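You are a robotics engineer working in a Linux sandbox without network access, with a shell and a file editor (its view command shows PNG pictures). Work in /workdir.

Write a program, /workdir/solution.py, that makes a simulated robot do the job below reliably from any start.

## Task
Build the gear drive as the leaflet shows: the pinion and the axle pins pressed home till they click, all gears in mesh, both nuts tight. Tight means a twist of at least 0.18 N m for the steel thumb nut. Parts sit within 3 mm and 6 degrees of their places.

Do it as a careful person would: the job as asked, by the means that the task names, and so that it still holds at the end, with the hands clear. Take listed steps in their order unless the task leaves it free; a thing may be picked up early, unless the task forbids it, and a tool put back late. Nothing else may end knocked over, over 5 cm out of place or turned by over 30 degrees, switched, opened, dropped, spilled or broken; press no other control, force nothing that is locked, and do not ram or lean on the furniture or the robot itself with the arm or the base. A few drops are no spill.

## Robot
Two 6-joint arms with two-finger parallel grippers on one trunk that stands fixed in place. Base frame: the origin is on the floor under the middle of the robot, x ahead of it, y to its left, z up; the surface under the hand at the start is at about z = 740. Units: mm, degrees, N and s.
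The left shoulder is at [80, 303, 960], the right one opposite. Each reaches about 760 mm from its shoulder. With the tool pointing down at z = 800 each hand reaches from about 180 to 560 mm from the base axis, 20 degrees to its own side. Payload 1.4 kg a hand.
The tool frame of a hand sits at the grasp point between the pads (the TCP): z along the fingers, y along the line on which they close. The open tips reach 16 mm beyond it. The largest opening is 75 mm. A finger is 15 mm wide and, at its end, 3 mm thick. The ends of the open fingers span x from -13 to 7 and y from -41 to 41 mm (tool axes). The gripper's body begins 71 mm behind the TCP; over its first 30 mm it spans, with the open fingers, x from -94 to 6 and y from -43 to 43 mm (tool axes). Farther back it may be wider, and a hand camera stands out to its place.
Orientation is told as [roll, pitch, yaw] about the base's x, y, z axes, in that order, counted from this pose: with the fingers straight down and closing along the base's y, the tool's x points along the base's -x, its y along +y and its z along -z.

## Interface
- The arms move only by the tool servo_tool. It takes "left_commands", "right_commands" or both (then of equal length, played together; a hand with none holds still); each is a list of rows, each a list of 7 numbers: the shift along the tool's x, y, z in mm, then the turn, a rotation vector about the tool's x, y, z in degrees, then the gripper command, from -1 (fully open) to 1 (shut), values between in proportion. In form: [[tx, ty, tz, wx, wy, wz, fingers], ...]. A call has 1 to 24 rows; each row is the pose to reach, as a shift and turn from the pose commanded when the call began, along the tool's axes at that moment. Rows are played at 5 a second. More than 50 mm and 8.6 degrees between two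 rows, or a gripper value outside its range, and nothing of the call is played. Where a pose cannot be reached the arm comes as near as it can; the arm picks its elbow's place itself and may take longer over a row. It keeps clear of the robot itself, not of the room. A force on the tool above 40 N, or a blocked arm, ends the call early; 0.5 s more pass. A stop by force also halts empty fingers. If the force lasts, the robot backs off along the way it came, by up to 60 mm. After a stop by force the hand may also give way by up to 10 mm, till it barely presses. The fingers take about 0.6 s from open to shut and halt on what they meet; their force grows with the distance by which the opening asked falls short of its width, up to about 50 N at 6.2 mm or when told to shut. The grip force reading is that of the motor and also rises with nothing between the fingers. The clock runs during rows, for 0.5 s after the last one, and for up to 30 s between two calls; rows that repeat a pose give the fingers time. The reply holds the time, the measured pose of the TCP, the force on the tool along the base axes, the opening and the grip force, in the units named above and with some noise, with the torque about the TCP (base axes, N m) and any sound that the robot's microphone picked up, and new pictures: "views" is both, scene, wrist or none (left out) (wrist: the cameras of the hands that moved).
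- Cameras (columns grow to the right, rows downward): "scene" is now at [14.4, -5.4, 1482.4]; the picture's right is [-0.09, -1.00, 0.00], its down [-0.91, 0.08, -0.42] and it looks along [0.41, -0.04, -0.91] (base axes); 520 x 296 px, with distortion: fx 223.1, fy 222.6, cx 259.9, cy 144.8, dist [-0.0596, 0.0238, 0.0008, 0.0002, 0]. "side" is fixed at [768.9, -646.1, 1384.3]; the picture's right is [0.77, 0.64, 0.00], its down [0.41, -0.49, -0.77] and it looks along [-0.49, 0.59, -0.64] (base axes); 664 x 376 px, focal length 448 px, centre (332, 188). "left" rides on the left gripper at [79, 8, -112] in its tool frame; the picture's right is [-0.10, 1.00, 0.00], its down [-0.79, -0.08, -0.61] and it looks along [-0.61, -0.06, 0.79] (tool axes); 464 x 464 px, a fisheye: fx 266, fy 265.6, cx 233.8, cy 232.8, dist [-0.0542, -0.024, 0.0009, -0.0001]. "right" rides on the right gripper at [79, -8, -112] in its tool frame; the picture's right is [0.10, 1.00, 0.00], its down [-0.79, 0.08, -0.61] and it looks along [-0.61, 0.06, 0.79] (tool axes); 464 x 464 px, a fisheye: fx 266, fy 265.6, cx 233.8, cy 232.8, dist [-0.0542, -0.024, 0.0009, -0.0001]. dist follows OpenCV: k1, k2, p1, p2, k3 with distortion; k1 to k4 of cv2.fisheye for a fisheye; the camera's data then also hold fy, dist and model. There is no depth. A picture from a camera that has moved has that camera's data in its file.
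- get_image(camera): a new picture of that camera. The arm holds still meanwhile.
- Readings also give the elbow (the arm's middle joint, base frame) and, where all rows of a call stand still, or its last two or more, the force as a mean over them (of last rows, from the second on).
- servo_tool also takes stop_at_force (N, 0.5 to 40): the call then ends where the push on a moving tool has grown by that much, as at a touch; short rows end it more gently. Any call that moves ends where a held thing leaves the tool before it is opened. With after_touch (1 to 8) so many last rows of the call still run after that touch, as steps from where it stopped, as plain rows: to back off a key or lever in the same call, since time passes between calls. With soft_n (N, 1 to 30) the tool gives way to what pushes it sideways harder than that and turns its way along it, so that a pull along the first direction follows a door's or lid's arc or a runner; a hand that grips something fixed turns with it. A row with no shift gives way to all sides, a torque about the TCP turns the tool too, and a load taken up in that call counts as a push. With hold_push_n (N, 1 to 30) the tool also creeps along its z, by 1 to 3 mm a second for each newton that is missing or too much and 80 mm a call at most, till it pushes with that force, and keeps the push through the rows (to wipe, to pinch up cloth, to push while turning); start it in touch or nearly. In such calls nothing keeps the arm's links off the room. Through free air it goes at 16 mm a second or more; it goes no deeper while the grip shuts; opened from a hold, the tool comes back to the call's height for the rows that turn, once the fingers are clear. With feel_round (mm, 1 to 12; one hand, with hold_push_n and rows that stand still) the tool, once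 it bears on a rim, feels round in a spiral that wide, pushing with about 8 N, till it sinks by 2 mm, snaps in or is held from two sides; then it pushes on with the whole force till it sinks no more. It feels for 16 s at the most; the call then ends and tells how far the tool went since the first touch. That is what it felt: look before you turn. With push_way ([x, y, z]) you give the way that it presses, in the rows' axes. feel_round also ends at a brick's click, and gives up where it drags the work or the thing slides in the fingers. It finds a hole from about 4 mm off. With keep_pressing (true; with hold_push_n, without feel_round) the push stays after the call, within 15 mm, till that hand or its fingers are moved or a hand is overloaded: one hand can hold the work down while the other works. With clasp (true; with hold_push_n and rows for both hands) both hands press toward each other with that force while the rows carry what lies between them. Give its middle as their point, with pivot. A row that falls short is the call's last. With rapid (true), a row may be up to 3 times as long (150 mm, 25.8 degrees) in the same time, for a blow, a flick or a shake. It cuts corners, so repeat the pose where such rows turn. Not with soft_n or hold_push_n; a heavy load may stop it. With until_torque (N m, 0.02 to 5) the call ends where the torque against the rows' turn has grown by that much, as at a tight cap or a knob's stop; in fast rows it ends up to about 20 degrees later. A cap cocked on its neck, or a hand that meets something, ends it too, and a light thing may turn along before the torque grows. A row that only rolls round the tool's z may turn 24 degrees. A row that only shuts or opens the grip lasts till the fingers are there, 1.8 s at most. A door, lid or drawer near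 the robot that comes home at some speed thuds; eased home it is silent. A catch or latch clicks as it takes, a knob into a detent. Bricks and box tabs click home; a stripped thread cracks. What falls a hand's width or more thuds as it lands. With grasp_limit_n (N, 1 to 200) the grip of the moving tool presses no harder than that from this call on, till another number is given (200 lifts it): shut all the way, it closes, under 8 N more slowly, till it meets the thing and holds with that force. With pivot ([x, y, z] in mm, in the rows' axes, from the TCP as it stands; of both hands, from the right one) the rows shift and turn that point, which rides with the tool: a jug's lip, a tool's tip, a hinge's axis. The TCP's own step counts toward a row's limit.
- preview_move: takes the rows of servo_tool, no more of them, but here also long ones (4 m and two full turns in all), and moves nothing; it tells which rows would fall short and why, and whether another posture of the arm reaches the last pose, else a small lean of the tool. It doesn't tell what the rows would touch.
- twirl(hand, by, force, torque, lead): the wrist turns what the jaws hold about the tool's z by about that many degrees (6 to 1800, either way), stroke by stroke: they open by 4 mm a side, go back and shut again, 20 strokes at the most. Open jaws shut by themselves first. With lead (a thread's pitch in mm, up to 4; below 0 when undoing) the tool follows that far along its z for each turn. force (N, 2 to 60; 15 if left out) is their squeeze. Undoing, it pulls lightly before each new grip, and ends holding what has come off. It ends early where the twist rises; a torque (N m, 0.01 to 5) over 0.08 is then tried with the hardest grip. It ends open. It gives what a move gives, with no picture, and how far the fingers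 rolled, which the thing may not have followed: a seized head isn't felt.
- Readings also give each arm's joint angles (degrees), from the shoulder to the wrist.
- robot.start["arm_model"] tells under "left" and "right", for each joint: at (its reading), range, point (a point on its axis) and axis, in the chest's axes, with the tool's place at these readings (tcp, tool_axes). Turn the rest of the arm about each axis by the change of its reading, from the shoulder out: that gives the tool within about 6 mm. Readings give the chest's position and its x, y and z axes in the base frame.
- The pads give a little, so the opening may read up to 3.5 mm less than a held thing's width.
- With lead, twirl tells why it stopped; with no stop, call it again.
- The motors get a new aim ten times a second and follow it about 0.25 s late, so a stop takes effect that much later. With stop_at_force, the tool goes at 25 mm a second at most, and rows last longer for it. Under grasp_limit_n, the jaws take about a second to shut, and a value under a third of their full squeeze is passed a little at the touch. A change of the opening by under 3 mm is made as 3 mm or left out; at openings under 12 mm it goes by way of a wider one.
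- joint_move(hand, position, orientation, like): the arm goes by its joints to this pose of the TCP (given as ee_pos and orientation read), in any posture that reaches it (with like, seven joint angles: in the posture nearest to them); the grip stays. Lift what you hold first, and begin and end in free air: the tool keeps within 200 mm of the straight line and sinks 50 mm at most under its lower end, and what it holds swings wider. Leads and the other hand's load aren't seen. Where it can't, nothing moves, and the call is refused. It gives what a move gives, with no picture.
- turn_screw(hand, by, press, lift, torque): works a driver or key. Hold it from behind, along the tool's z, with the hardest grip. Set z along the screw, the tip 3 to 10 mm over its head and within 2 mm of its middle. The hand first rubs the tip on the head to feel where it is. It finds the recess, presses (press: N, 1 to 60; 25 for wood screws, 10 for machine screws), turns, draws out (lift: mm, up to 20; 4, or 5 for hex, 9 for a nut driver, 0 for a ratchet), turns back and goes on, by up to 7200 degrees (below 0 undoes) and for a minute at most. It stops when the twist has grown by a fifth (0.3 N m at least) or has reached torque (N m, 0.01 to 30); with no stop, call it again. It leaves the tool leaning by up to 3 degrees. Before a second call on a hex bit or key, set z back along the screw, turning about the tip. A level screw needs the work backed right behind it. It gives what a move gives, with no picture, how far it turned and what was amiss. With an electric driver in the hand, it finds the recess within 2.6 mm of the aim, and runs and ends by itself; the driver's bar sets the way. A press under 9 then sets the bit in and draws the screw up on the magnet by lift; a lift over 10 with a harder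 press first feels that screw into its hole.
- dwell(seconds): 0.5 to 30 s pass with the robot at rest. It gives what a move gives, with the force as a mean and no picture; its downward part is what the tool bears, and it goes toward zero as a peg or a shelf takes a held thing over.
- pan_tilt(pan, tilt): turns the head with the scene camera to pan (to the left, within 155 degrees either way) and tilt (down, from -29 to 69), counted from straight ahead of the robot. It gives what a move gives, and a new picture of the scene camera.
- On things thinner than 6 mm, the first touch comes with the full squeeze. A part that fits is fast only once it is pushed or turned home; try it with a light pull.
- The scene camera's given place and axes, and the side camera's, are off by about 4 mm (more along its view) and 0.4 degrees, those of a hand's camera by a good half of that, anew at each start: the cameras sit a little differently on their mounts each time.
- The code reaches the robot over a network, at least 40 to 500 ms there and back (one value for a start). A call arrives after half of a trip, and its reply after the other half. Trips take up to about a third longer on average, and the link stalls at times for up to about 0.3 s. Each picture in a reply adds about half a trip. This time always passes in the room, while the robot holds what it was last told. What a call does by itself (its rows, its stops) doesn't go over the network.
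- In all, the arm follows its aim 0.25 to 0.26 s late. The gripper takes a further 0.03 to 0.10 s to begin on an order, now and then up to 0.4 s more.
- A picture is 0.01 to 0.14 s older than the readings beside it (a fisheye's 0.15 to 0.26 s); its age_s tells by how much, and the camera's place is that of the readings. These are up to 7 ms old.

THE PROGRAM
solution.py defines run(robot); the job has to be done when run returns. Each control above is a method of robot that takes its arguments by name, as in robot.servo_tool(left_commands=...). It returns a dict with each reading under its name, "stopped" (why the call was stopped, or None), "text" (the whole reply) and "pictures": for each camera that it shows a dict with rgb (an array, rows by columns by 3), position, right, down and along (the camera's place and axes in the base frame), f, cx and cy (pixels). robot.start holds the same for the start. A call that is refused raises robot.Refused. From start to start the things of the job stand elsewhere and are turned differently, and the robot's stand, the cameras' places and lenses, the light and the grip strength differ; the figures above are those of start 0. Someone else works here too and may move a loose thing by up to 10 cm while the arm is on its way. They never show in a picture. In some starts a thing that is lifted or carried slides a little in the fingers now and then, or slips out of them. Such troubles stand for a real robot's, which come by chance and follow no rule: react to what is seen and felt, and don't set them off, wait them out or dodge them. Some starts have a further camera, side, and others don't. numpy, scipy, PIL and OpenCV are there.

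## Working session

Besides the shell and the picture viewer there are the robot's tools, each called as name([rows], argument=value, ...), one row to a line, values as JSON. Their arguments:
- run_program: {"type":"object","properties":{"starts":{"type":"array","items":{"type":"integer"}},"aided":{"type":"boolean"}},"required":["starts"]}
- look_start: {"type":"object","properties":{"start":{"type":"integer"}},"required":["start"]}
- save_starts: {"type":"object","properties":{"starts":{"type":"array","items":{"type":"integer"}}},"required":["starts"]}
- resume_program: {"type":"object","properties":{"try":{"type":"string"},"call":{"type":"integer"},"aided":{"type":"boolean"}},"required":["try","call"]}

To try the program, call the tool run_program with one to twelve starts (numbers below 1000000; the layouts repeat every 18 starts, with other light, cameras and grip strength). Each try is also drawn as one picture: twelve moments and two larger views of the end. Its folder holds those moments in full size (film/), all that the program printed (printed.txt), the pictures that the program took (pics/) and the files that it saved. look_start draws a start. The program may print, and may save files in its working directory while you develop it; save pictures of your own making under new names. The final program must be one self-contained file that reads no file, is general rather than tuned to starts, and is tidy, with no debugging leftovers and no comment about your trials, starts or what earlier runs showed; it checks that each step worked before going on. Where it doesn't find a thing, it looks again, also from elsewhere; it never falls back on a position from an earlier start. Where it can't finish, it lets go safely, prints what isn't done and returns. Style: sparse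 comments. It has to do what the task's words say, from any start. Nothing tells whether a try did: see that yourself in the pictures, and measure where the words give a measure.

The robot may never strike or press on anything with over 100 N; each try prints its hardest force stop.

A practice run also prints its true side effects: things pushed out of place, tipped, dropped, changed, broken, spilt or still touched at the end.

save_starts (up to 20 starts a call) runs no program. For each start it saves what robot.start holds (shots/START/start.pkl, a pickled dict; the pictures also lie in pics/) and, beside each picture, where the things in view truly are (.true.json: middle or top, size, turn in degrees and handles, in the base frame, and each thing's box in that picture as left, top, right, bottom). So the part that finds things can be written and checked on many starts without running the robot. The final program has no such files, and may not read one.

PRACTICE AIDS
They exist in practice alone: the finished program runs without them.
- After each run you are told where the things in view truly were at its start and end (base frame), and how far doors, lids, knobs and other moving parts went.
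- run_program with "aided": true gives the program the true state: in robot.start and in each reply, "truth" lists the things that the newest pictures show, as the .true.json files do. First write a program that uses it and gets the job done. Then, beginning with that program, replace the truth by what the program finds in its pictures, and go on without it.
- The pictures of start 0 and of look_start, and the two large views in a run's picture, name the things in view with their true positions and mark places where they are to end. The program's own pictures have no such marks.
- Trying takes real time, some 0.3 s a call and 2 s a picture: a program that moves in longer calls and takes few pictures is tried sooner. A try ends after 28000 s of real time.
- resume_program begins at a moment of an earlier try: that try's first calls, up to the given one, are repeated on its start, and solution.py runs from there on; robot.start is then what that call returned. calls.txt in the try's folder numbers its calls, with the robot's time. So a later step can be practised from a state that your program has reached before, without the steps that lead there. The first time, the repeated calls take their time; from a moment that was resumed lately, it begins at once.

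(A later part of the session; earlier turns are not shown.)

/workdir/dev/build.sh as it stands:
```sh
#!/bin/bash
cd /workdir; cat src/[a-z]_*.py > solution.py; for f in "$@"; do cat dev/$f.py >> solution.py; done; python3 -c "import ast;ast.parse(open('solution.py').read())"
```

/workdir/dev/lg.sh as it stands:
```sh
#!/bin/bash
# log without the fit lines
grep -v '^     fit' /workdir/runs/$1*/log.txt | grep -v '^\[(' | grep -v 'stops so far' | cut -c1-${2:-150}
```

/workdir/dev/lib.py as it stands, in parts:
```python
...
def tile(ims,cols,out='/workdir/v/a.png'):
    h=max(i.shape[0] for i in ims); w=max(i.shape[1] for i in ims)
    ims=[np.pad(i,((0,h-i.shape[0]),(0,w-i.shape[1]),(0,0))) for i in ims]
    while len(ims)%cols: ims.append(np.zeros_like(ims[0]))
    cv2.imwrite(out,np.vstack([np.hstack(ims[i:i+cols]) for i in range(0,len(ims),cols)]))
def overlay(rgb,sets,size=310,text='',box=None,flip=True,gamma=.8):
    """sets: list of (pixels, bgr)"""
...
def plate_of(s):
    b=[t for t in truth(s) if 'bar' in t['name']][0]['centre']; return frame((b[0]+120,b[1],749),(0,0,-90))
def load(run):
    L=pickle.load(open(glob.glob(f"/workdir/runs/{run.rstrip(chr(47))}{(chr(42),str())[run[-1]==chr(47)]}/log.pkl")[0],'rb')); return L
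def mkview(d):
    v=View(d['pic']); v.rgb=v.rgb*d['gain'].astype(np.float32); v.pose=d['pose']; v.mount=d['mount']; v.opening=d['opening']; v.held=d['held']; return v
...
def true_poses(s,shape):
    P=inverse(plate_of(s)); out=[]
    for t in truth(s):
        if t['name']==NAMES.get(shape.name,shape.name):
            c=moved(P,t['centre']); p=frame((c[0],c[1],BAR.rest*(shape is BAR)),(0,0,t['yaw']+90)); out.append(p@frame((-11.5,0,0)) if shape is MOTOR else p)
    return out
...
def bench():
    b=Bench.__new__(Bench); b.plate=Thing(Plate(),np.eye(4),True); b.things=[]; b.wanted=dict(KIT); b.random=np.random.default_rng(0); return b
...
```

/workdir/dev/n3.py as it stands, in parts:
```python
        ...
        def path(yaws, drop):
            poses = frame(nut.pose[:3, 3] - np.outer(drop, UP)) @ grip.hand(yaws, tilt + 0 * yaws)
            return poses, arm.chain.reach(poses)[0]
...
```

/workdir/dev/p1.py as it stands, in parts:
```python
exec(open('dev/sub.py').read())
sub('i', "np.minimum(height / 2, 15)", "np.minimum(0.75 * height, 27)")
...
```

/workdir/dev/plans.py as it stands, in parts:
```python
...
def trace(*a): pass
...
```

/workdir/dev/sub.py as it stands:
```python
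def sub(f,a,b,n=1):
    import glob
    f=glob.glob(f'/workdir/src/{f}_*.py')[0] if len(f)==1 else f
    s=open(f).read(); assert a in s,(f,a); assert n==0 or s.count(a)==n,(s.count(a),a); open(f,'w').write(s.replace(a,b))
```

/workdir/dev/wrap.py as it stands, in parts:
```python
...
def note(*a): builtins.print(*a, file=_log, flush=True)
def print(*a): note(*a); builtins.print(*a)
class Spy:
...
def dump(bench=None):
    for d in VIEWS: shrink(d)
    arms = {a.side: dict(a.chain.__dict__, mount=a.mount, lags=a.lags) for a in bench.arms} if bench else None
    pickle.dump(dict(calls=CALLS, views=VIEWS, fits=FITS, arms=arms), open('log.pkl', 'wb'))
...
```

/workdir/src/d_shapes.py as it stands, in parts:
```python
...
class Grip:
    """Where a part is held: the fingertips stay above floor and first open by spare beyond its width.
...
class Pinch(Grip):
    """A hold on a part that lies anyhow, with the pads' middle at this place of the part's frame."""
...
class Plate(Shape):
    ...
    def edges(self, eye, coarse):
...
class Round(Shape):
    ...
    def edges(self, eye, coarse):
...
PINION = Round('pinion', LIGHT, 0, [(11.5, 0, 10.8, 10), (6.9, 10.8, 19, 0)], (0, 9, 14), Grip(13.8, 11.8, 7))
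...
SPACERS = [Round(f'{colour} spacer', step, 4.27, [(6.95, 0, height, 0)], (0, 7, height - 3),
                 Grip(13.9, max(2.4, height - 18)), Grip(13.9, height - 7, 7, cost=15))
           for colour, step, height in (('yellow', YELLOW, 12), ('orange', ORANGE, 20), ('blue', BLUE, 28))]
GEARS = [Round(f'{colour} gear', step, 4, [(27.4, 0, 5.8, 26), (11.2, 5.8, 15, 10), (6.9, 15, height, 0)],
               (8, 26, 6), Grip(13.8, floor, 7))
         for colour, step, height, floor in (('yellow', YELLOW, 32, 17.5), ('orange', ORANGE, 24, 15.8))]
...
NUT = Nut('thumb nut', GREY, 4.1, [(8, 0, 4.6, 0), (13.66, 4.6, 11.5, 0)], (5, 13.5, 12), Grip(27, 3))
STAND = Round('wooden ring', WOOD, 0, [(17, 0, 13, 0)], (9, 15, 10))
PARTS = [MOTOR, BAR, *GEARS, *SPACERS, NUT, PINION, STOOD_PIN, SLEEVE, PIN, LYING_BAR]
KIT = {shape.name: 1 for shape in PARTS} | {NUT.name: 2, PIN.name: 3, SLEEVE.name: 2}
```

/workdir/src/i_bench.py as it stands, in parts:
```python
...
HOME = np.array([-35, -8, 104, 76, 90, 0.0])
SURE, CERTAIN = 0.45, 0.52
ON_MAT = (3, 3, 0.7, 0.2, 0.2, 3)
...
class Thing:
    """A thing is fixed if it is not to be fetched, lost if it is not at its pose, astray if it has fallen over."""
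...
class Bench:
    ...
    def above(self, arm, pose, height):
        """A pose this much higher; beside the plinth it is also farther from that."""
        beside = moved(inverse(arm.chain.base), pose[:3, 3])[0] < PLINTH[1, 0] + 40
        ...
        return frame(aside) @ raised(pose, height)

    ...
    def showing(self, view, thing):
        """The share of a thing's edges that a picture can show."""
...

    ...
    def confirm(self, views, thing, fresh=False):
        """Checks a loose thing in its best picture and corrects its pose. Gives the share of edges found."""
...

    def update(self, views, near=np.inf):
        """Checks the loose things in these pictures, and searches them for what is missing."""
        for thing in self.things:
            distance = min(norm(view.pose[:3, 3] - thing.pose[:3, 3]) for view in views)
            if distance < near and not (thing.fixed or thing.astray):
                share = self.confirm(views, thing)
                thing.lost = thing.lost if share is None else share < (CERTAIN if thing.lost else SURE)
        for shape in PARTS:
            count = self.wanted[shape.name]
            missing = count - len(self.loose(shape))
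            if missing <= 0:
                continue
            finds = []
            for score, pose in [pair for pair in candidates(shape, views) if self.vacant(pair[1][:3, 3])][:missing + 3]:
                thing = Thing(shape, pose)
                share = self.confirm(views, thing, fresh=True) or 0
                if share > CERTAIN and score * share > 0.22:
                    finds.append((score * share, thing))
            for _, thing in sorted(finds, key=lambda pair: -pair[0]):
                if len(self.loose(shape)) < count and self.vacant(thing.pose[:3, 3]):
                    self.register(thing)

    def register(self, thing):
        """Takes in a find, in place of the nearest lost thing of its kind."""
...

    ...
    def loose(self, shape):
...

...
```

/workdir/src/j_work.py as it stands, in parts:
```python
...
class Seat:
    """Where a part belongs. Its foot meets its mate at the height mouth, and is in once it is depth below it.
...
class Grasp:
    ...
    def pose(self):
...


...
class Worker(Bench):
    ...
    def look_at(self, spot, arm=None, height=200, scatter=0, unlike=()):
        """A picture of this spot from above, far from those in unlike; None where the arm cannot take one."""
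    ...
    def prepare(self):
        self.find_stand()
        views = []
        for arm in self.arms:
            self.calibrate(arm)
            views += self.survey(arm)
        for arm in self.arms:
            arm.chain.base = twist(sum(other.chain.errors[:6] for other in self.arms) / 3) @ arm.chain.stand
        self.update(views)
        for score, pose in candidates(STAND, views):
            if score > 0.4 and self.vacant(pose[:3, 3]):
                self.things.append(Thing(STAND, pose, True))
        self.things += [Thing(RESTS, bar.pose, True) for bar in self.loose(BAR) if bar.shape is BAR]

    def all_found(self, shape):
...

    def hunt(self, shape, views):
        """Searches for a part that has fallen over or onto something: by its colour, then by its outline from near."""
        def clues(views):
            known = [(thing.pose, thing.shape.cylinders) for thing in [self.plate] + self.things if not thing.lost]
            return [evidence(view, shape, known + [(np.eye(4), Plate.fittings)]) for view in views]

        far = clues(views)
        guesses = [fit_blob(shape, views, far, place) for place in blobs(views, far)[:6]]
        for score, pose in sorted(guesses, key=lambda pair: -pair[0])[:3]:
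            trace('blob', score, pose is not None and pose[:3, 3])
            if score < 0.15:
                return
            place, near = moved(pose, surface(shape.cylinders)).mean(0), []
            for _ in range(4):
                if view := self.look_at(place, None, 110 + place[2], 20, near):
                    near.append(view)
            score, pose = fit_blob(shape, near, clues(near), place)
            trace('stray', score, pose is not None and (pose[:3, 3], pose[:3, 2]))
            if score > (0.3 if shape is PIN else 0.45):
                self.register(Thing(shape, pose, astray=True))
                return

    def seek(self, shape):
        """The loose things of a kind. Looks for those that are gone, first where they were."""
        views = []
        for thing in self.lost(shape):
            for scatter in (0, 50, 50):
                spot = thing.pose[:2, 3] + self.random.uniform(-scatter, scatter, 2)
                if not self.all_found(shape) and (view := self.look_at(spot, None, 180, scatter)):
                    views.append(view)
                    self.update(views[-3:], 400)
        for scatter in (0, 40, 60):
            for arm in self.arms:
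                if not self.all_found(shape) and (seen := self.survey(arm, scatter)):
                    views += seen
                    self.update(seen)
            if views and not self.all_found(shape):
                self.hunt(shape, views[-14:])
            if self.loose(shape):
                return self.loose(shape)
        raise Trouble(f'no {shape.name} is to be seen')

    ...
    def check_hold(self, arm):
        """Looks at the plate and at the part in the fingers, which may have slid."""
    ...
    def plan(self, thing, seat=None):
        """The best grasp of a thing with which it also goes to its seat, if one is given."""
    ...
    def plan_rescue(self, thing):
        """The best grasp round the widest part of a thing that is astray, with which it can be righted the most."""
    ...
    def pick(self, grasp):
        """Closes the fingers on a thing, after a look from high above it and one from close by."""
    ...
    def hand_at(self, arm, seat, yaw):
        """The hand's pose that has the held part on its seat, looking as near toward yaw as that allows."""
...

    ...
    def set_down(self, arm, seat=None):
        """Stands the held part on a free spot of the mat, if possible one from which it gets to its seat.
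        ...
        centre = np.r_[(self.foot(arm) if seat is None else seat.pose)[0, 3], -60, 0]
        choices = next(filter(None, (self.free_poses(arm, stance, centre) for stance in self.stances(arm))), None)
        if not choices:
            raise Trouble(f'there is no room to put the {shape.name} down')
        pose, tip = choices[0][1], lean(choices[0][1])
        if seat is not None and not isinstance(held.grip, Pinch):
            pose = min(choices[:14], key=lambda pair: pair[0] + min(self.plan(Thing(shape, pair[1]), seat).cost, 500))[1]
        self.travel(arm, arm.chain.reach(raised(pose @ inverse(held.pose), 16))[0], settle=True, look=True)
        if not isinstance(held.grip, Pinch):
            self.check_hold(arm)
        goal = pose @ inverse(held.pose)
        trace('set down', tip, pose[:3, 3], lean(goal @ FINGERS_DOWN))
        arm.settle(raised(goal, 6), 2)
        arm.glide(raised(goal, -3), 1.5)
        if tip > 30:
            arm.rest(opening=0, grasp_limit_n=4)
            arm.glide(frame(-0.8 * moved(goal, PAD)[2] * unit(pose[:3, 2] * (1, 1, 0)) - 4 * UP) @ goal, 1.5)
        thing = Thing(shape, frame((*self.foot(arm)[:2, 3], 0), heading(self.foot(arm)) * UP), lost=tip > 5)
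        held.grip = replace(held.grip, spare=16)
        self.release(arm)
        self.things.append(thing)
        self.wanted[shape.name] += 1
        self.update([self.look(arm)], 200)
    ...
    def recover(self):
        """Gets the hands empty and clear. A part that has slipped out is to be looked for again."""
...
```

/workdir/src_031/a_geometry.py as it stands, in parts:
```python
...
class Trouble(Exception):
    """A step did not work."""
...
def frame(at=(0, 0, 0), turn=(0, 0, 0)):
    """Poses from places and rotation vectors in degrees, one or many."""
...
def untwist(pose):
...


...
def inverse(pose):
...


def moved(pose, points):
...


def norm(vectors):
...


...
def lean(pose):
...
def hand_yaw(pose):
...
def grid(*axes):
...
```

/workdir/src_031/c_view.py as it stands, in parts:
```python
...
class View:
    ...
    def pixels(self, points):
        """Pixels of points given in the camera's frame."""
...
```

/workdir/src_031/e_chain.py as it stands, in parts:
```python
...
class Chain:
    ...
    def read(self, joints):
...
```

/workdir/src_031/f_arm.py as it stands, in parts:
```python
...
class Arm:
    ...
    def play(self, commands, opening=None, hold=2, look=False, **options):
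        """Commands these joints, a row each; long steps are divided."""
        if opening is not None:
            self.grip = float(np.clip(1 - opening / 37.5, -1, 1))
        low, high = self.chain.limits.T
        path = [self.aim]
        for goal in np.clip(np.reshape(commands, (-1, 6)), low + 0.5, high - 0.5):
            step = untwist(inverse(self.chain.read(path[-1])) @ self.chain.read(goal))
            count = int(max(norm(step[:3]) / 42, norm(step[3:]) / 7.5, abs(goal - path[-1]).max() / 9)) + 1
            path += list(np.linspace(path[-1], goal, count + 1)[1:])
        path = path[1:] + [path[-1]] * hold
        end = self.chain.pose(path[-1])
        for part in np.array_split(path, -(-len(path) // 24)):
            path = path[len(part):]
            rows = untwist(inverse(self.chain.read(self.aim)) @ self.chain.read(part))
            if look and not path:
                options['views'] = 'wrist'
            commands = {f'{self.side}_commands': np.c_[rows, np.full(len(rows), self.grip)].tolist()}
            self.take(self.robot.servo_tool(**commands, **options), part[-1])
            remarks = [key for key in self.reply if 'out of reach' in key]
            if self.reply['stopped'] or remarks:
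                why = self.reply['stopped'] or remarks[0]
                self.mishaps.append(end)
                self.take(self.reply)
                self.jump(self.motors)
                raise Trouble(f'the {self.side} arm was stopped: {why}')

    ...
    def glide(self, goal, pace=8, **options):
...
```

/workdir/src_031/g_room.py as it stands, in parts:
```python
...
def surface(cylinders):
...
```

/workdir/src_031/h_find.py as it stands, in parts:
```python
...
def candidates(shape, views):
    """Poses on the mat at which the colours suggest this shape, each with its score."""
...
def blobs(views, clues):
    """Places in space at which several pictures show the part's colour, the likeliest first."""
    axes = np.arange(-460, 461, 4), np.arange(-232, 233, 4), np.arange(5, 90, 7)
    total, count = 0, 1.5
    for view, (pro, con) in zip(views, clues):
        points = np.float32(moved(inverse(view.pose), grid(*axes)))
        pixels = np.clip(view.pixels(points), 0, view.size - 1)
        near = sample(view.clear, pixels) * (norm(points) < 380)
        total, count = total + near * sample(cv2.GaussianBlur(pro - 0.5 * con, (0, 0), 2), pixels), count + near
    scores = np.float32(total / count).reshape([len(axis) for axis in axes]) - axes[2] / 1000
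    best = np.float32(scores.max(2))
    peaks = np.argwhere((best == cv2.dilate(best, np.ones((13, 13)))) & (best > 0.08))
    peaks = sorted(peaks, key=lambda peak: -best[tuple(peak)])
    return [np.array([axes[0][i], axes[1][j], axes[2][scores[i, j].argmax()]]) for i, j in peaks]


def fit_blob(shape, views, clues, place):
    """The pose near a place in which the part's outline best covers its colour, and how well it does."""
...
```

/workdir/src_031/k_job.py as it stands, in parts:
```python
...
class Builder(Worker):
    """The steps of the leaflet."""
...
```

run_program(starts=[4,2,9,15,13,5])

```text
start 4: the program crashed; ended at 450 s after 125 calls; force stops 0; side effects: rd gear2 is still touched; picture: runs/032_start4/film.png
truly, at the start (base frame, mm): red gear motor middle [386.0, -363.0, 767.0], turned 148.0 degrees; yellow spacer middle [241.0, 368.0, 755.0], turned 148.0 degrees; yellow gear middle [404.0, 396.0, 765.0], turned -153.0 degrees; orange spacer middle [271.0, -3.0, 759.0], turned 116.0 degrees; orange gear middle [425.0, 224.0, 761.0], turned 141.0 degrees; blue spacer middle [470.0, 314.0, 763.0], turned -160.0 degrees; blue gear middle [514.0, 109.0, 757.0], turned -142.0 degrees; black sleeve middle [301.0, 437.0, 779.0], turned -46.0 degrees; black sleeve middle [412.0, 139.0, 779.0], turned -140.0 degrees; bridge bar middle [220.0, 40.0, 764.0], turned -90.0 degrees; white pinion middle [418.0, 34.0, 758.0], turned -58.0 degrees; axle pin middle [340.0, -160.0, 783.0], turned -90.0 degrees; axle pin middle [340.0, -210.0, 783.0], turned -90.0 degrees; axle pin middle [340.0, -260.0, 783.0], turned -90.0 degrees; steel thumb nut middle [185.0, -144.0, 755.0], turned -29.0 degrees; steel thumb nut middle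 [539.0, -192.0, 755.0], turned -101.0 degrees
truly, at the end (base frame, mm): red gear motor middle [386.0, -363.0, 767.0], turned 148.0 degrees; yellow spacer middle [185.0, 405.0, 755.0], turned 151.0 degrees; yellow gear middle [464.0, 384.0, 765.0], turned -7.0 degrees; orange spacer middle [271.0, -3.0, 759.0], turned 116.0 degrees; orange gear middle [425.0, 224.0, 761.0], turned 141.0 degrees; blue spacer middle [470.0, 314.0, 763.0], turned -160.0 degrees; blue gear middle [306.0, 283.0, 772.0], turned -124.0 degrees; black sleeve middle [301.0, 437.0, 779.0], turned -46.0 degrees; black sleeve middle [412.0, 139.0, 779.0], turned -140.0 degrees; bridge bar middle [220.0, 40.0, 764.0], turned -90.0 degrees; white pinion middle [418.0, 34.0, 758.0], turned -58.0 degrees; axle pin middle [340.0, -160.0, 783.0], turned -90.0 degrees; axle pin middle [340.0, -210.0, 783.0], turned -90.0 degrees; axle pin middle [340.0, -260.0, 783.0], turned -90.0 degrees; steel thumb nut middle [185.0, -144.0, 755.0], turned -29.0 degrees; steel thumb nut middle [270.0, -205.0, 762.0], turned -179.0 degrees
Traceback (most recent call last):
  File "solution.py", line 2252, in run
    try: spoil(b, shape, tip)
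         ~~~~~^^^^^^^^^^^^^^^
  File "solution.py", line 2240, in spoil
    if not choices: raise Trouble('no spot')
                    ^^^^^^^^^^^^^^^^^^^^^^^^
<run_path>.Trouble: no spot

During handling of the above exception, another exception occurred:

Traceback (most recent call last):
  File "solution.py", line 2253, in run
    except Trouble as e: note('NOT SPOILT', shape.name, e); b.recover(); continue
                                                            ~~~~~~~~~^^
  File "solution.py", line 1872, in recover
    self.set_down(arm)
    ~~~~~~~~~~~~~^^^^^
  File "solution.py", line 1830, in set_down
    arm.settle(raised(goal, 6), 2)
    ~~~~~~~~~~^^^^^^^^^^^^^^^^^^^^
  File "solution.py", line 931, in settle
    self.follow(self.run_up(self.joints_for(goal)), learn=True, hold=1, **options)
    ~~~~~~~~~~~^^^^^^^^^^^^^^^^^^^^^^^^^^^^^^^^^^^^^^^^^^^^^^^^^^^^^^^^^^^^^^^^^^^
  File "solution.py", line 877, in follow
    self.play(commands, **options)
    ~~~~~~~~~^^^^^^^^^^^^^^^^^^^^^
  File "solution.py", line 853, in play
    self.take(self.robot.servo_tool(**commands, **options), part[-1])
              ~~~~~~~~~~~~~~~~~~~~~^^^^^^^^^^^^^^^^^^^^^^^
  File "solution.py", line 2186, in f
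    else: r = getattr(s.robot, name)(**kw)
              ~~~~~~~~~~~~~~~~~~~~~~^^^^^^
Refused: row 1 steps farther than a row can; nothing moved

start 2: the program ran to its end; ended at 600 s after 159 calls; force stops 0; side effects: none; picture: runs/032_start2/film.png
truly, at the start (base frame, mm): red gear motor middle [340.0, -252.0, 767.0], turned -57.0 degrees; yellow spacer middle [379.0, 417.0, 755.0], turned 106.0 degrees; yellow gear middle [529.0, 362.0, 765.0], turned 76.0 degrees; orange spacer middle [476.0, 273.0, 759.0], turned 70.0 degrees; orange gear middle [586.0, 133.0, 761.0], turned 142.0 degrees; blue spacer middle [353.0, 19.0, 763.0], turned -65.0 degrees; blue gear middle [562.0, -37.0, 757.0], turned -49.0 degrees; black sleeve middle [357.0, 190.0, 779.0], turned -127.0 degrees; black sleeve middle [414.0, 405.0, 779.0], turned -92.0 degrees; bridge bar middle [320.0, 40.0, 764.0], turned -90.0 degrees; white pinion middle [437.0, -342.0, 758.0], turned -105.0 degrees; axle pin middle [440.0, -160.0, 783.0], turned -90.0 degrees; axle pin middle [440.0, -210.0, 783.0], turned -90.0 degrees; axle pin middle [440.0, -260.0, 783.0], turned -90.0 degrees; steel thumb nut middle [499.0, -374.0, 755.0], turned -29.0 degrees; steel thumb nut middle [339.0, -121.0, 755.0], turned -62.0 degrees
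truly, at the end (base frame, mm): red gear motor middle [340.0, -252.0, 767.0], turned -57.0 degrees; yellow spacer middle [326.0, 378.0, 755.0], turned 15.0 degrees; yellow gear middle [529.0, 362.0, 765.0], turned 76.0 degrees; orange spacer middle [476.0, 273.0, 759.0], turned 70.0 degrees; orange gear middle [586.0, 133.0, 761.0], turned 142.0 degrees; blue spacer middle [353.0, 19.0, 763.0], turned -65.0 degrees; blue gear middle [377.0, -168.0, 757.0], turned -76.0 degrees; black sleeve middle [340.0, 391.0, 779.0], turned -37.0 degrees; black sleeve middle [414.0, 405.0, 779.0], turned -92.0 degrees; bridge bar middle [320.0, 40.0, 764.0], turned -90.0 degrees; white pinion middle [437.0, -342.0, 758.0], turned -105.0 degrees; axle pin middle [440.0, -160.0, 783.0], turned -90.0 degrees; axle pin middle [440.0, -210.0, 783.0], turned -90.0 degrees; axle pin middle [440.0, -260.0, 783.0], turned -90.0 degrees; steel thumb nut middle [327.0, -323.0, 762.0], turned -9.0 degrees; steel thumb nut middle [339.0, -121.0, 755.0], turned -62.0 degrees

start 9: the program ran to its end; ended at 440 s after 131 calls; force stops 0; side effects: none; picture: runs/032_start9/film.png
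truly, at the start (base frame, mm): red gear motor middle [271.0, -174.0, 767.0], turned -21.0 degrees; yellow spacer middle [523.0, 192.0, 755.0], turned 40.0 degrees; yellow gear middle [522.0, 107.0, 765.0], turned 69.0 degrees; orange spacer middle [312.0, 51.0, 759.0], turned -32.0 degrees; orange gear middle [361.0, 253.0, 761.0], turned -101.0 degrees; blue spacer middle [352.0, 391.0, 763.0], turned -141.0 degrees; blue gear middle [420.0, 392.0, 757.0], turned -125.0 degrees; black sleeve middle [506.0, 302.0, 779.0], turned 95.0 degrees; black sleeve middle [418.0, 291.0, 779.0], turned -66.0 degrees; bridge bar middle [270.0, 40.0, 764.0], turned -90.0 degrees; white pinion middle [528.0, -284.0, 758.0], turned -111.0 degrees; axle pin middle [390.0, -160.0, 783.0], turned -90.0 degrees; axle pin middle [390.0, -210.0, 783.0], turned -90.0 degrees; axle pin middle [390.0, -260.0, 783.0], turned -90.0 degrees; steel thumb nut middle [334.0, -258.0, 755.0], turned -60.0 degrees; steel thumb nut middle [475.0, -13.0, 755.0], turned -151.0 degrees
truly, at the end (base frame, mm): red gear motor middle [271.0, -174.0, 767.0], turned -21.0 degrees; yellow spacer middle [523.0, 192.0, 755.0], turned 40.0 degrees; yellow gear middle [525.0, 383.0, 765.0], turned -94.0 degrees; orange spacer middle [312.0, 51.0, 759.0], turned -32.0 degrees; orange gear middle [360.0, 250.0, 761.0], turned -42.0 degrees; blue spacer middle [352.0, 391.0, 763.0], turned -141.0 degrees; blue gear middle [420.0, 392.0, 757.0], turned -125.0 degrees; black sleeve middle [229.0, 381.0, 757.0], turned 165.0 degrees; black sleeve middle [418.0, 291.0, 779.0], turned -66.0 degrees; bridge bar middle [270.0, 40.0, 764.0], turned -90.0 degrees; white pinion middle [528.0, -284.0, 758.0], turned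 -111.0 degrees; axle pin middle [390.0, -160.0, 783.0], turned -90.0 degrees; axle pin middle [390.0, -210.0, 783.0], turned -90.0 degrees; axle pin middle [390.0, -260.0, 783.0], turned -90.0 degrees; steel thumb nut middle [334.0, -258.0, 755.0], turned -60.0 degrees; steel thumb nut middle [286.0, 390.0, 762.0], turned 31.0 degrees

start 15: the program ran to its end; ended at 462 s after 134 calls; force stops 0; side effects: none; picture: runs/032_start15/film.png
truly, at the start (base frame, mm): red gear motor middle [543.0, -270.0, 767.0], turned 80.0 degrees; yellow spacer middle [224.0, 173.0, 755.0], turned -6.0 degrees; yellow gear middle [517.0, 322.0, 765.0], turned 37.0 degrees; orange spacer middle [367.0, 231.0, 759.0], turned -14.0 degrees; orange gear middle [564.0, -14.0, 761.0], turned 154.0 degrees; blue spacer middle [254.0, 312.0, 763.0], turned 123.0 degrees; blue gear middle [533.0, 79.0, 757.0], turned 131.0 degrees; black sleeve middle [473.0, -63.0, 779.0], turned -162.0 degrees; black sleeve middle [399.0, 212.0, 779.0], turned 172.0 degrees; bridge bar middle [270.0, -10.0, 764.0], turned -90.0 degrees; white pinion middle [321.0, -177.0, 758.0], turned -168.0 degrees; axle pin middle [390.0, -210.0, 783.0], turned -90.0 degrees; axle pin middle [390.0, -260.0, 783.0], turned -90.0 degrees; axle pin middle [390.0, -310.0, 783.0], turned -90.0 degrees; steel thumb nut middle [318.0, 49.0, 755.0], turned -89.0 degrees; steel thumb nut middle [283.0, -368.0, 755.0], turned 143.0 degrees
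truly, at the end (base frame, mm): red gear motor middle [543.0, -270.0, 767.0], turned 80.0 degrees; yellow spacer middle [224.0, 173.0, 755.0], turned -6.0 degrees; yellow gear middle [517.0, 322.0, 765.0], turned 37.0 degrees; orange spacer middle [374.0, 232.0, 759.0], turned -21.0 degrees; orange gear middle [564.0, -14.0, 761.0], turned 154.0 degrees; blue spacer middle [379.0, -94.0, 767.0], turned -96.0 degrees; blue gear middle [533.0, 79.0, 757.0], turned 131.0 degrees; black sleeve middle [360.0, 201.0, 779.0], turned 84.0 degrees; black sleeve middle [399.0, 212.0, 779.0], turned 172.0 degrees; bridge bar middle [270.0, -10.0, 764.0], turned -90.0 degrees; white pinion middle [321.0, -177.0, 758.0], turned -168.0 degrees; axle pin middle [390.0, -210.0, 783.0], turned -90.0 degrees; axle pin middle [390.0, -260.0, 783.0], turned -90.0 degrees; axle pin middle [390.0, -310.0, 783.0], turned -90.0 degrees; steel thumb nut middle [318.0, 49.0, 755.0], turned -89.0 degrees; steel thumb nut middle [206.0, -330.0, 755.0], turned 143.0 degrees

start 13: the program ran to its end; ended at 491 s after 153 calls; force stops 0; side effects: none; picture: runs/032_start13/film.png
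truly, at the start (base frame, mm): red gear motor middle [331.0, -219.0, 767.0], turned 92.0 degrees; yellow spacer middle [359.0, 243.0, 755.0], turned -51.0 degrees; yellow gear middle [556.0, 115.0, 765.0], turned 10.0 degrees; orange spacer middle [330.0, 212.0, 759.0], turned 103.0 degrees; orange gear middle [567.0, 320.0, 761.0], turned 156.0 degrees; blue spacer middle [369.0, 9.0, 763.0], turned 72.0 degrees; blue gear middle [542.0, -28.0, 757.0], turned 28.0 degrees; black sleeve middle [622.0, 221.0, 779.0], turned -14.0 degrees; black sleeve middle [514.0, 210.0, 779.0], turned -15.0 degrees; bridge bar middle [320.0, -10.0, 764.0], turned -90.0 degrees; white pinion middle [359.0, -302.0, 758.0], turned -31.0 degrees; axle pin middle [440.0, -210.0, 783.0], turned -90.0 degrees; axle pin middle [440.0, -260.0, 783.0], turned -90.0 degrees; axle pin middle [440.0, -310.0, 783.0], turned -90.0 degrees; steel thumb nut middle [635.0, -253.0, 755.0], turned -92.0 degrees; steel thumb nut middle [569.0, -100.0, 755.0], turned 20.0 degrees
truly, at the end (base frame, mm): red gear motor middle [331.0, -219.0, 767.0], turned 92.0 degrees; yellow spacer middle [359.0, 243.0, 755.0], turned -51.0 degrees; yellow gear middle [556.0, 115.0, 765.0], turned 10.0 degrees; orange spacer middle [330.0, 212.0, 759.0], turned 103.0 degrees; orange gear middle [567.0, 320.0, 761.0], turned 156.0 degrees; blue spacer middle [369.0, 9.0, 763.0], turned 72.0 degrees; blue gear middle [374.0, 338.0, 757.0], turned -19.0 degrees; black sleeve middle [622.0, 221.0, 779.0], turned -14.0 degrees; black sleeve middle [375.0, 197.0, 779.0], turned -6.0 degrees; bridge bar middle [320.0, -10.0, 764.0], turned -90.0 degrees; white pinion middle [502.0, -274.0, 759.0], turned 68.0 degrees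; axle pin middle [440.0, -210.0, 783.0], turned -90.0 degrees; axle pin middle [440.0, -260.0, 783.0], turned -90.0 degrees; axle pin middle [440.0, -310.0, 783.0], turned -90.0 degrees; steel thumb nut middle [635.0, -253.0, 755.0], turned -92.0 degrees; steel thumb nut middle [288.0, -277.0, 755.0], turned 180.0 degrees

start 5: the program ran to its end; ended at 392 s after 116 calls; force stops 0; side effects: none; picture: runs/032_start5/film.png
truly, at the start (base frame, mm): red gear motor middle [254.0, -323.0, 767.0], turned -155.0 degrees; yellow spacer middle [437.0, 71.0, 755.0], turned -130.0 degrees; yellow gear middle [354.0, 349.0, 765.0], turned 142.0 degrees; orange spacer middle [533.0, 213.0, 759.0], turned -53.0 degrees; orange gear middle [282.0, 225.0, 761.0], turned -115.0 degrees; blue spacer middle [280.0, 315.0, 763.0], turned 47.0 degrees; blue gear middle [459.0, 330.0, 757.0], turned 66.0 degrees; black sleeve middle [500.0, 138.0, 779.0], turned -165.0 degrees; black sleeve middle [172.0, 137.0, 779.0], turned 39.0 degrees; bridge bar middle [220.0, 40.0, 764.0], turned -90.0 degrees; white pinion middle [537.0, -99.0, 758.0], turned 134.0 degrees; axle pin middle [340.0, -160.0, 783.0], turned -90.0 degrees; axle pin middle [340.0, -210.0, 783.0], turned -90.0 degrees; axle pin middle [340.0, -260.0, 783.0], turned -90.0 degrees; steel thumb nut middle [383.0, -355.0, 755.0], turned -51.0 degrees; steel thumb nut middle [203.0, -227.0, 755.0], turned 12.0 degrees
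truly, at the end (base frame, mm): red gear motor middle [254.0, -323.0, 767.0], turned -155.0 degrees; yellow spacer middle [279.0, 395.0, 755.0], turned 0.0 degrees; yellow gear middle [354.0, 349.0, 765.0], turned 142.0 degrees; orange spacer middle [533.0, 213.0, 759.0], turned -53.0 degrees; orange gear middle [282.0, 225.0, 761.0], turned -115.0 degrees; blue spacer middle [280.0, 315.0, 763.0], turned 47.0 degrees; blue gear middle [372.0, 248.0, 757.0], turned 21.0 degrees; black sleeve middle [500.0, 138.0, 779.0], turned -165.0 degrees; black sleeve middle [172.0, 137.0, 779.0], turned 39.0 degrees; bridge bar middle [220.0, 40.0, 764.0], turned -90.0 degrees; white pinion middle [452.0, -131.0, 759.0], turned -129.0 degrees; axle pin middle [340.0, -160.0, 783.0], turned -90.0 degrees; axle pin middle [340.0, -210.0, 783.0], turned -90.0 degrees; axle pin middle [340.0, -260.0, 783.0], turned -90.0 degrees; steel thumb nut middle [408.0, -172.0, 762.0], turned -165.0 degrees; steel thumb nut middle [203.0, -227.0, 755.0], turned 12.0 degrees
```

```bash
cd /workdir; for s in 4 2 9 15 13 5; do echo "== $s"; dev/lg.sh 032_start$s/ 125 | sed 's/array//g; s/  */ /g'; done
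```

```text
== 4
== 2
== 9
== 15
== 13
== 5grep: /workdir/runs/032_start4/*/log.txt: No such file or directory
grep: /workdir/runs/032_start2/*/log.txt: No such file or directory
grep: /workdir/runs/032_start9/*/log.txt: No such file or directory
grep: /workdir/runs/032_start15/*/log.txt: No such file or directory
grep: /workdir/runs/032_start13/*/log.txt: No such file or directory
grep: /workdir/runs/032_start5/*/log.txt: No such file or directory
```

```bash
cd /workdir; cat > dev/lg.sh <<'EOF'
#!/bin/bash
# log without the fit lines: lg.sh 032_start4 [width]
f=/workdir/runs/$1/log.txt; [ -f $f ] || f=$(ls /workdir/runs/$1*/log.txt | head -1)
grep -v '^     fit' $f | grep -v '^\[(' | grep -v 'stops so far' | sed 's/array//g; s/  */ /g' | cut -c1-${2:-150}
EOF
for s in 4 2 9 15 13 5; do echo "== $s"; dev/lg.sh 032_start$s 110 | grep -v ' grip '; done
```

```text
== 4
SPOILT thumb nut 105 [245. -66. 62.51] 47
 [66] blob 0.57 [238.63 -71.36 15.79]
 [72] stray 0.44 (([239.04, -71.04, 16.82]), ([ 0.98, 0.01, -0.19]))
 [72] blob 0.41 [-151.28 209.8 54.35]
 [79] stray 0.22 (([-138.3 , 210.88, 68.17]), ([-0. , -0.99, 0.16]))
 [79] blob 0.34 [466.74 47.48 87.99]
 [89] stray 0.28 (([482.86, 40.97, 103.56]), ([-0.73, -0.18, 0.66]))
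UPRIGHT thumb nut False 89
SPOILT yellow gear 115 [-350. 99. 85.62] 101
UPRIGHT yellow gear True 106
NOT SPOILT yellow spacer the yellow spacer is not where it was
NOT SPOILT blue gear no spot
 [123] set down 0.0 [-210. -33. 0.] 39.99
 [124] set down 0.0 [-245. -33. 0.] 40.0
== 2
SPOILT thumb nut 105 [ 350. -165. 62.68] 46
UPRIGHT thumb nut True 66
NOT SPOILT blue gear no spot
 [76] set down 0.0 [210. -66. 0.] 40.06
SPOILT sleeve 85 [-315. -165. 21.13] 93
 [109] blob 0.62 [-376.23 -166.48 7.99]
 [119] stray 0.58 (([-375.83, -166.05, 7.7 ]), ([1. , 0.06, 0.01]))
 [119] rescue 79.87 left 180.0 -40.0 [-6. 0. 53.03]
 [128] set down 6.08 [-350. -99. 0.82] 34.0
UPRIGHT sleeve True 134
SPOILT yellow spacer 90 [-315. -165. 32.43] 146
UPRIGHT yellow spacer True 157
== 9
SPOILT thumb nut 105 [-350. -99. 61.4] 54
UPRIGHT thumb nut True 72
SPOILT sleeve 85 [-315. -165. 21.35] 83
UPRIGHT sleeve True 93
NOT SPOILT orange gear no spot
 [103] set down 0.0 [-210. -33. 0.] 39.77
SPOILT yellow gear 115 [-350. 132. 85.94] 124
UPRIGHT yellow gear True 129
== 15
NOT SPOILT thumb nut the thumb nut is not where it was
SPOILT sleeve 85 [-210. -33. 20.58] 67
 [84] blob 0.52 [-268.95 -61.91 7.7 ]
 [92] stray 0.62 (([-209.73, -65.56, 7.7 ]), ([-1. , 0.06, 0.03]))
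 [92] rescue 42.48 left 0.0 52.0 [-3. 0. 53.08]
 [104] set down 2.96 [-210. -33. 0.4] 49.0
UPRIGHT sleeve True 109
 [127] heard: thud
 [127] stopped in row 13 (right hand): the held thing left the tool; the commanded pose is now the measured on
NOT SPOILT blue spacer the right arm was stopped: stopped in row 13 (right hand): the held thing left the tool
NOT SPOILT yellow gear the yellow gear is not where it was
== 13
SPOILT thumb nut 105 [ 280. -165. 59.9] 51
UPRIGHT thumb nut True 56
SPOILT sleeve 85 [-210. -33. 22.13] 68
 [85] blob 0.61 [-268.49 -31.93 7.83]
 [92] stray 0.55 (([-209.53, -33.58, 7.68]), ([-1. , 0.01, 0.07]))
 [92] rescue 32.04 left 0.0 48.0 [-2.99 0. 53.2 ]
 [103] set down 0.0 [-210. -66. 0.] 47.82
UPRIGHT sleeve True 108
SPOILT pinion 110 [245. 66. 74.32] 122
UPRIGHT pinion True 127
 [142] the left forearm leant on something, up to 37 N: 
 [142] stopped in row 10 (left hand): the arm was blocked (forearm on something outside); the commanded pose i
 [143] the left forearm leant on something, up to 4 N: 
NOT SPOILT blue gear the left arm was stopped: stopped in row 10 (left hand): the arm was blocked (forearm on 
 [145] set down 0.0 [-350. -66. 0.] 40.02
== 5
SPOILT thumb nut 105 [210. 66. 60.34] 53
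UPRIGHT thumb nut True 58
SPOILT yellow spacer 90 [-350. -66. 33.78] 69
UPRIGHT yellow spacer True 73
SPOILT pinion 110 [140. 132. 73.28] 84
UPRIGHT pinion True 98
NOT SPOILT blue gear no spot
 [106] set down 0.0 [-210. 33. 0.] 40.01
 [107] set down 0.0 [-210. 33. 0.] 39.9
 [108] set down 0.0 [-210. 33. 0.] 40.05
```

```bash
cd /workdir; cat > dev/t26.py <<'EOF'
exec(open('/workdir/dev/lib.py').read())
ims=[]
for run,c0,c1,p in (('032_start2/',46,66,(327,-323,762)),('032_start9/',54,72,(286,390,762)),('032_start5/',53,58,(408,-172,762)),('032_start9/',83,93,(229,381,757)),('032_start4/',47,72,(270,-205,762))):
    L=load(run); s=int(run.split('start')[1][:-1]); q=moved(inverse(plate_of(s)),p); last=max(i for i,d in enumerate(L['views']) if d['call']<=c1)
    F=[f for f in L['fits'] if f['who']=='refine' and f['n']>=0 and c0<L['views'][f['n']]['call']<=c1]
    print(run,q,[(L['views'][f['n']]['call'],(L['views'][f['n']]['pose']@f['M'])[:2,3].round().tolist(),f"{f['hits'].sum()}/{len(f['hits'])}") for f in F[-7:] if f['hits'].mean()>.4])
    near=sorted([d for d in L['views'] if c0<d['call']<=c1],key=lambda d:norm(d['pose'][:3,3]-q))[:4]
    for d in near:
        v=mkview(d); ims.append(overlay(v.rgb,[],size=200,box=(*v.pixels(moved(inverse(v.pose),q)),50),text=f'{run[9:-1]} {d["call"]}',flip=False))
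    while len(ims)%6<4: ims.append(np.zeros_like(ims[0]))
    for f in sorted(F[-12:],key=lambda f:-f['hits'].mean())[:2]:
        v=mkview(L['views'][f['n']]); ims.append(overlay(v.rgb,[(f['px'][f['hits']],(0,255,0)),(f['px'][~f['hits']],(0,0,255))],size=200,text=f'fit {f["hits"].mean():.2f}',flip=False))
tile(ims,6)
EOF
python3 dev/t26.py
```

```text
032_start2/ [ 363. -113.   13.] [(66, [56.0, 240.0], '48/103'), (64, [368.0, -112.0], '59/103')]
032_start9/ [-350. -104.   13.] [(70, [299.0, -55.0], '103/103'), (71, [325.0, 138.0], '77/99'), (71, [250.0, -0.0], '102/109'), (71, [200.0, 0.0], '105/120'), (71, [300.0, -0.0], '98/119'), (72, [-3.0, 240.0], '49/103'), (72, [-32.0, 241.0], '57/103')]
032_start5/ [212.  68.  13.] [(58, [301.0, 0.0], '91/109'), (58, [211.0, 68.0], '58/103'), (58, [211.0, 68.0], '52/103'), (58, [211.0, 68.0], '54/103'), (58, [211.0, 68.0], '61/103')]
032_start9/ [-341. -161.    8.] [(91, [-318.0, -167.0], '118/190'), (91, [-315.0, -168.0], '118/190'), (93, [-46.0, 243.0], '44/103')]
032_start4/ [245. -70.  13.] [(66, [-99.0, 73.0], '149/192'), (65, [246.0, -66.0], '50/103'), (65, [246.0, -70.0], '44/103')]
```

View /workdir/v/a.png

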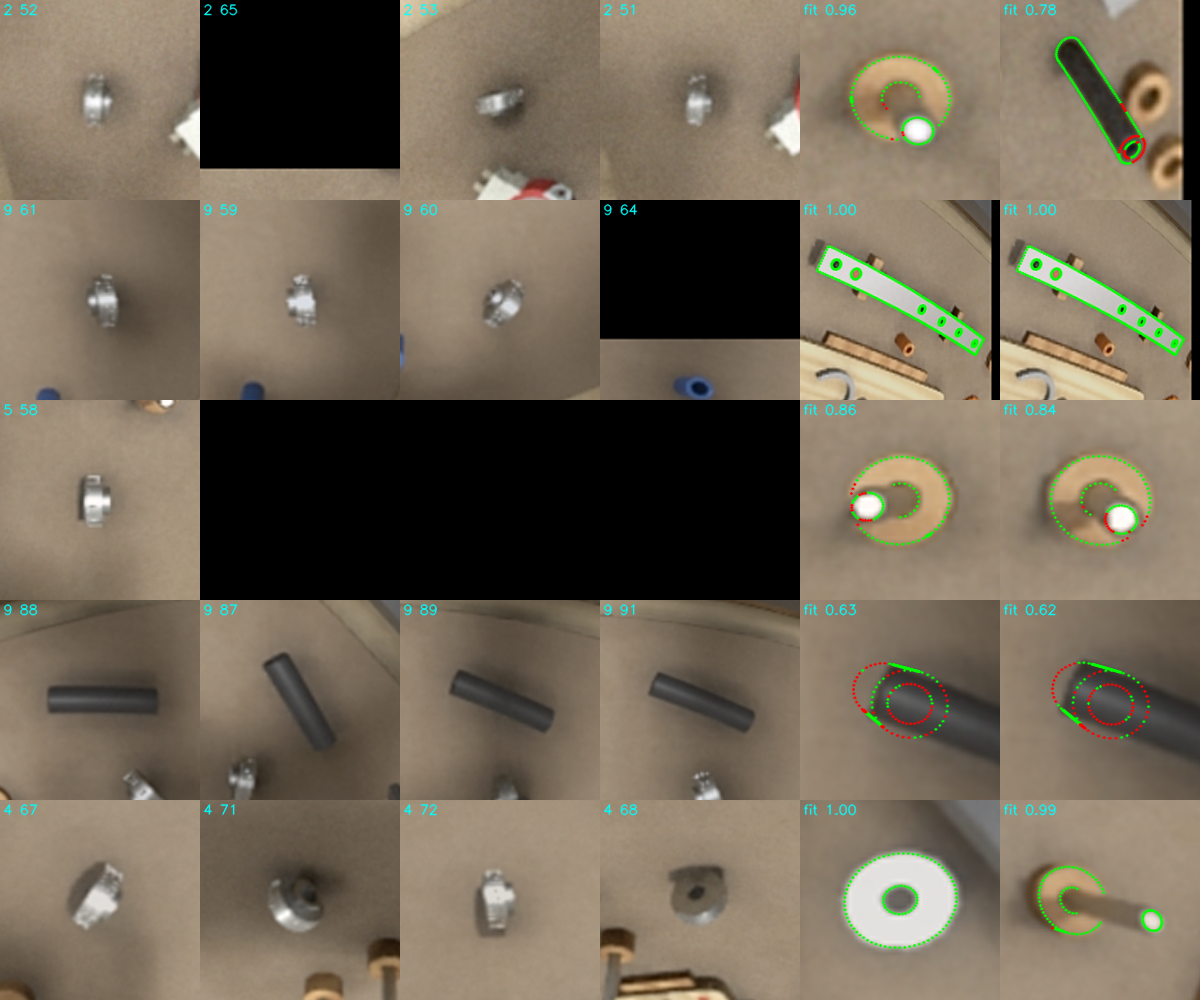

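```bash
cd /workdir; cat > dev/t27.py <<'EOF'
exec(open('/workdir/dev/lib.py').read())
from multiprocessing import Pool
import os
def job(run):
    L=load(run); s=int(run.split('start')[1][:-1]); b=bench(); out=[]
    b.things=[Thing(sh,p) for sh in PARTS[:-2] for p in true_poses(s,sh)]
    n=pickle.load(open(f'/workdir/runs/{run}state0.pkl','rb'))['n']
    V=[mkview(d) for d in L['views'] if d['call']<=n]
    for v in V: v.on_robot=plate_of(s)@v.pose
    for t in b.things:
        for v in V:
            d=norm(v.pose[:3,3]-t.pose[:3,3])
            if d<300 and b.showing(v,t)>.8:
                p=t.pose.copy(); sh=b.confirm([v],t,True); t.pose=p; t.astray=False
                if sh is not None: out.append((t.shape.name,sh))
    return out
if __name__=='__main__':
    runs=[os.path.basename(os.path.dirname(f))+'/' for f in sorted(glob.glob('/workdir/runs/030_*/log.pkl')+glob.glob('/workdir/runs/027_*/log.pkl'))]
    with Pool(2) as p: O=sum(p.map(job,runs),[])
    for n in KIT:
        a=np.array([s for m,s in O if m==n]); print(n,len(a),np.quantile(a,[.05,.1,.25,.5,.9]))
EOF
OMP_NUM_THREADS=1 python3 dev/t27.py
```

```text
motor 9 [0.79 0.83 0.86 0.91 0.95]
bridge bar 120 [0.85 0.94 0.97 1.   1.  ]
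yellow gear 6 [0.62 0.63 0.67 0.75 0.79]
orange gear 7 [0.69 0.7  0.72 0.73 0.83]
blue gear 26 [0.77 0.77 0.8  0.83 0.86]
yellow spacer 33 [0.73 0.76 0.84 0.9  1.  ]
orange spacer 21 [0.65 0.71 0.76 0.87 0.97]
blue spacer 58 [0.79 0.83 0.87 0.92 0.99]
thumb nut 39 [0.23 0.25 0.99 1.   1.  ]
pinion 17 [0.67 0.68 0.74 0.77 0.83]
axle pin 73 [0.66 0.68 0.76 0.85 0.95]
sleeve 50 [0.83 0.84 0.87 0.93 0.98]
```

```bash
cd /workdir; cat > /tmp/e.py <<'EOF'
exec(open('dev/sub.py').read())
sub('i', "SURE, CERTAIN = 0.45, 0.52", "SURE, LIKELY, CERTAIN = 0.45, 0.52, 0.66")
sub('i', '''    def update(self, views, near=np.inf):
        """Checks the loose things in these pictures, and searches them for what is missing."""''',
'''    def update(self, views, near=np.inf, least=CERTAIN):
        """Checks the loose things in these pictures, and searches them for what is missing.

        A find has to show at least this share of its edges.
        """''')
sub('i', "share < (CERTAIN if thing.lost else SURE)", "share < (least if thing.lost else SURE)")
sub('i', "if share > CERTAIN and score * share > 0.22:", "if share > least and score * share > 0.22:")
sub('j', '''        self.update(views)
        for score, pose in candidates(STAND''', '''        self.update(views, least=LIKELY)
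        for score, pose in candidates(STAND''')
sub('j', '''                    self.update(seen)
''', '''                    self.update(seen, least=LIKELY if scatter else CERTAIN)
''')
s=open('src/j_work.py').read()
a=s.index('        far = clues(views)'); b=s.index('    def seek(')
s=s[:a]+'''        far, best = clues(views), (0.33, None)
        guesses = [fit_blob(shape, views, far, place) for place in blobs(views, far)[:6]]
        for score, pose in sorted(guesses, key=lambda pair: -pair[0])[:3]:
            trace('blob', score, pose is not None and pose[:3, 3])
            if score < max(0.15, best[0] - 0.2):
                break
            place, near = moved(pose, surface(shape.cylinders)).mean(0), []
            for _ in range(4):
                if view := self.look_at(place, None, 110 + place[2], 20, near):
                    near.append(view)
                    self.update([view], 260)
                if self.all_found(shape):
                    return
            best = max(best, fit_blob(shape, near, clues(near), place), key=lambda pair: pair[0])
            trace('stray', best[0], best[1] is not None and (best[1][:3, 3], best[1][:3, 2]))
        if best[1] is not None:
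            self.register(Thing(shape, best[1], astray=True))

'''+s[b:]
open('src/j_work.py','w').write(s)
sub('h', '''    scores = np.float32(total / count).reshape([len(axis) for axis in axes]) - axes[2] / 1000
    best = np.float32(scores.max(2))
''', '''    aloft = (abs(grid(*axes)) > (150, 70, 30)) @ (1, 1, 2) > 2
    scores = np.reshape(total / count - aloft, [len(axis) for axis in axes]) - axes[2] / 1000
    best = np.float32(scores.max(2))
''')
sub('j', '''        if not isinstance(held.grip, Pinch):
            self.check_hold(arm)
        goal = pose @ inverse(held.pose)
''', '''        goal = pose @ inverse(held.pose)
        if not isinstance(held.grip, Pinch):
            self.check_hold(arm)
            goal = self.hand_at(arm, Seat(pose, 0), hand_yaw(goal))
''')
sub('f', '''            step = untwist(inverse(self.chain.read(path[-1])) @ self.chain.read(goal))
            count = int(max(norm(step[:3]) / 42, norm(step[3:]) / 7.5, abs(goal - path[-1]).max() / 9)) + 1
''', '''            poses = self.chain.read(np.linspace(path[-1], goal, 9))
            steps = 8 * untwist(inverse(poses[:-1]) @ poses[1:])
            count = int(np.r_[norm(steps[:, :3]) / 42, norm(steps[:, 3:]) / 7.5, abs(goal - path[-1]) / 9].max()) + 1
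''')
EOF
python3 /tmp/e.py; cat > dev/x11.py <<'EOF'


def spoil(b, shape):
    global TILTS
    keep, TILTS = TILTS, np.array([-35, 47])
    grasp = min((b.plan(t) for t in b.loose(shape)), key=lambda g: g.cost); TILTS = keep
    if grasp.arm is None: raise Trouble('no grasp')
    thing = grasp.thing; _, _, r, foot, top = max(shape.cylinders, key=lambda c: c[2])
    if shape.teeth: grasp.grip = Grip(2 * r - 1, 2.4, 14)
    b.pick(grasp); arm = grasp.arm; arm.glide(b.above(arm, arm.pose, 22), 4); held = arm.held
    held.pose = held.pose @ frame((0, 0, foot + top), (180, 0, 0)); held.grip = Pinch(held.grip.width, 0, 16)
    b.set_down(arm); note('SPOILT', shape.name, b.robot.n)


def run(robot):
    robot = Spy(robot); b = Builder(robot); rng = np.random.default_rng(int(abs(robot.start['left_ee_pos'][0]) * 10))
    try:
        b.prepare()
        jobs = [GEARS[2], GEARS[0], PINION, SPACERS[0], SPACERS[2], GEARS[1], GEARS[2], NUT]
        for shape in [NUT] + [jobs[i] for i in rng.permutation(len(jobs))[:3]]:
            try: spoil(b, shape)
            except Trouble as e: note('NOT SPOILT', shape.name, e); b.recover(); continue
            for attempt in range(6):
                try:
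                    strays = [t for t in b.seek(shape) if t.astray]
                    if not strays: note('UPRIGHT', shape.name, b.all_found(shape), robot.n); break
                    g = b.plan_rescue(strays[0]); trace('rescue', g.cost, g.arm and g.arm.side, g.yaw, g.tilt, lean(strays[0].pose))
                    if g.arm is None: break
                    b.pick(g); g.arm.glide(b.above(g.arm, g.arm.pose, 22), 4); b.set_down(g.arm)
                except Trouble as e: note('TROUBLE', e); b.recover()
        b.recover()
    finally: dump(b)
EOF
dev/build.sh wrap x11
```

```text
(no output)
```

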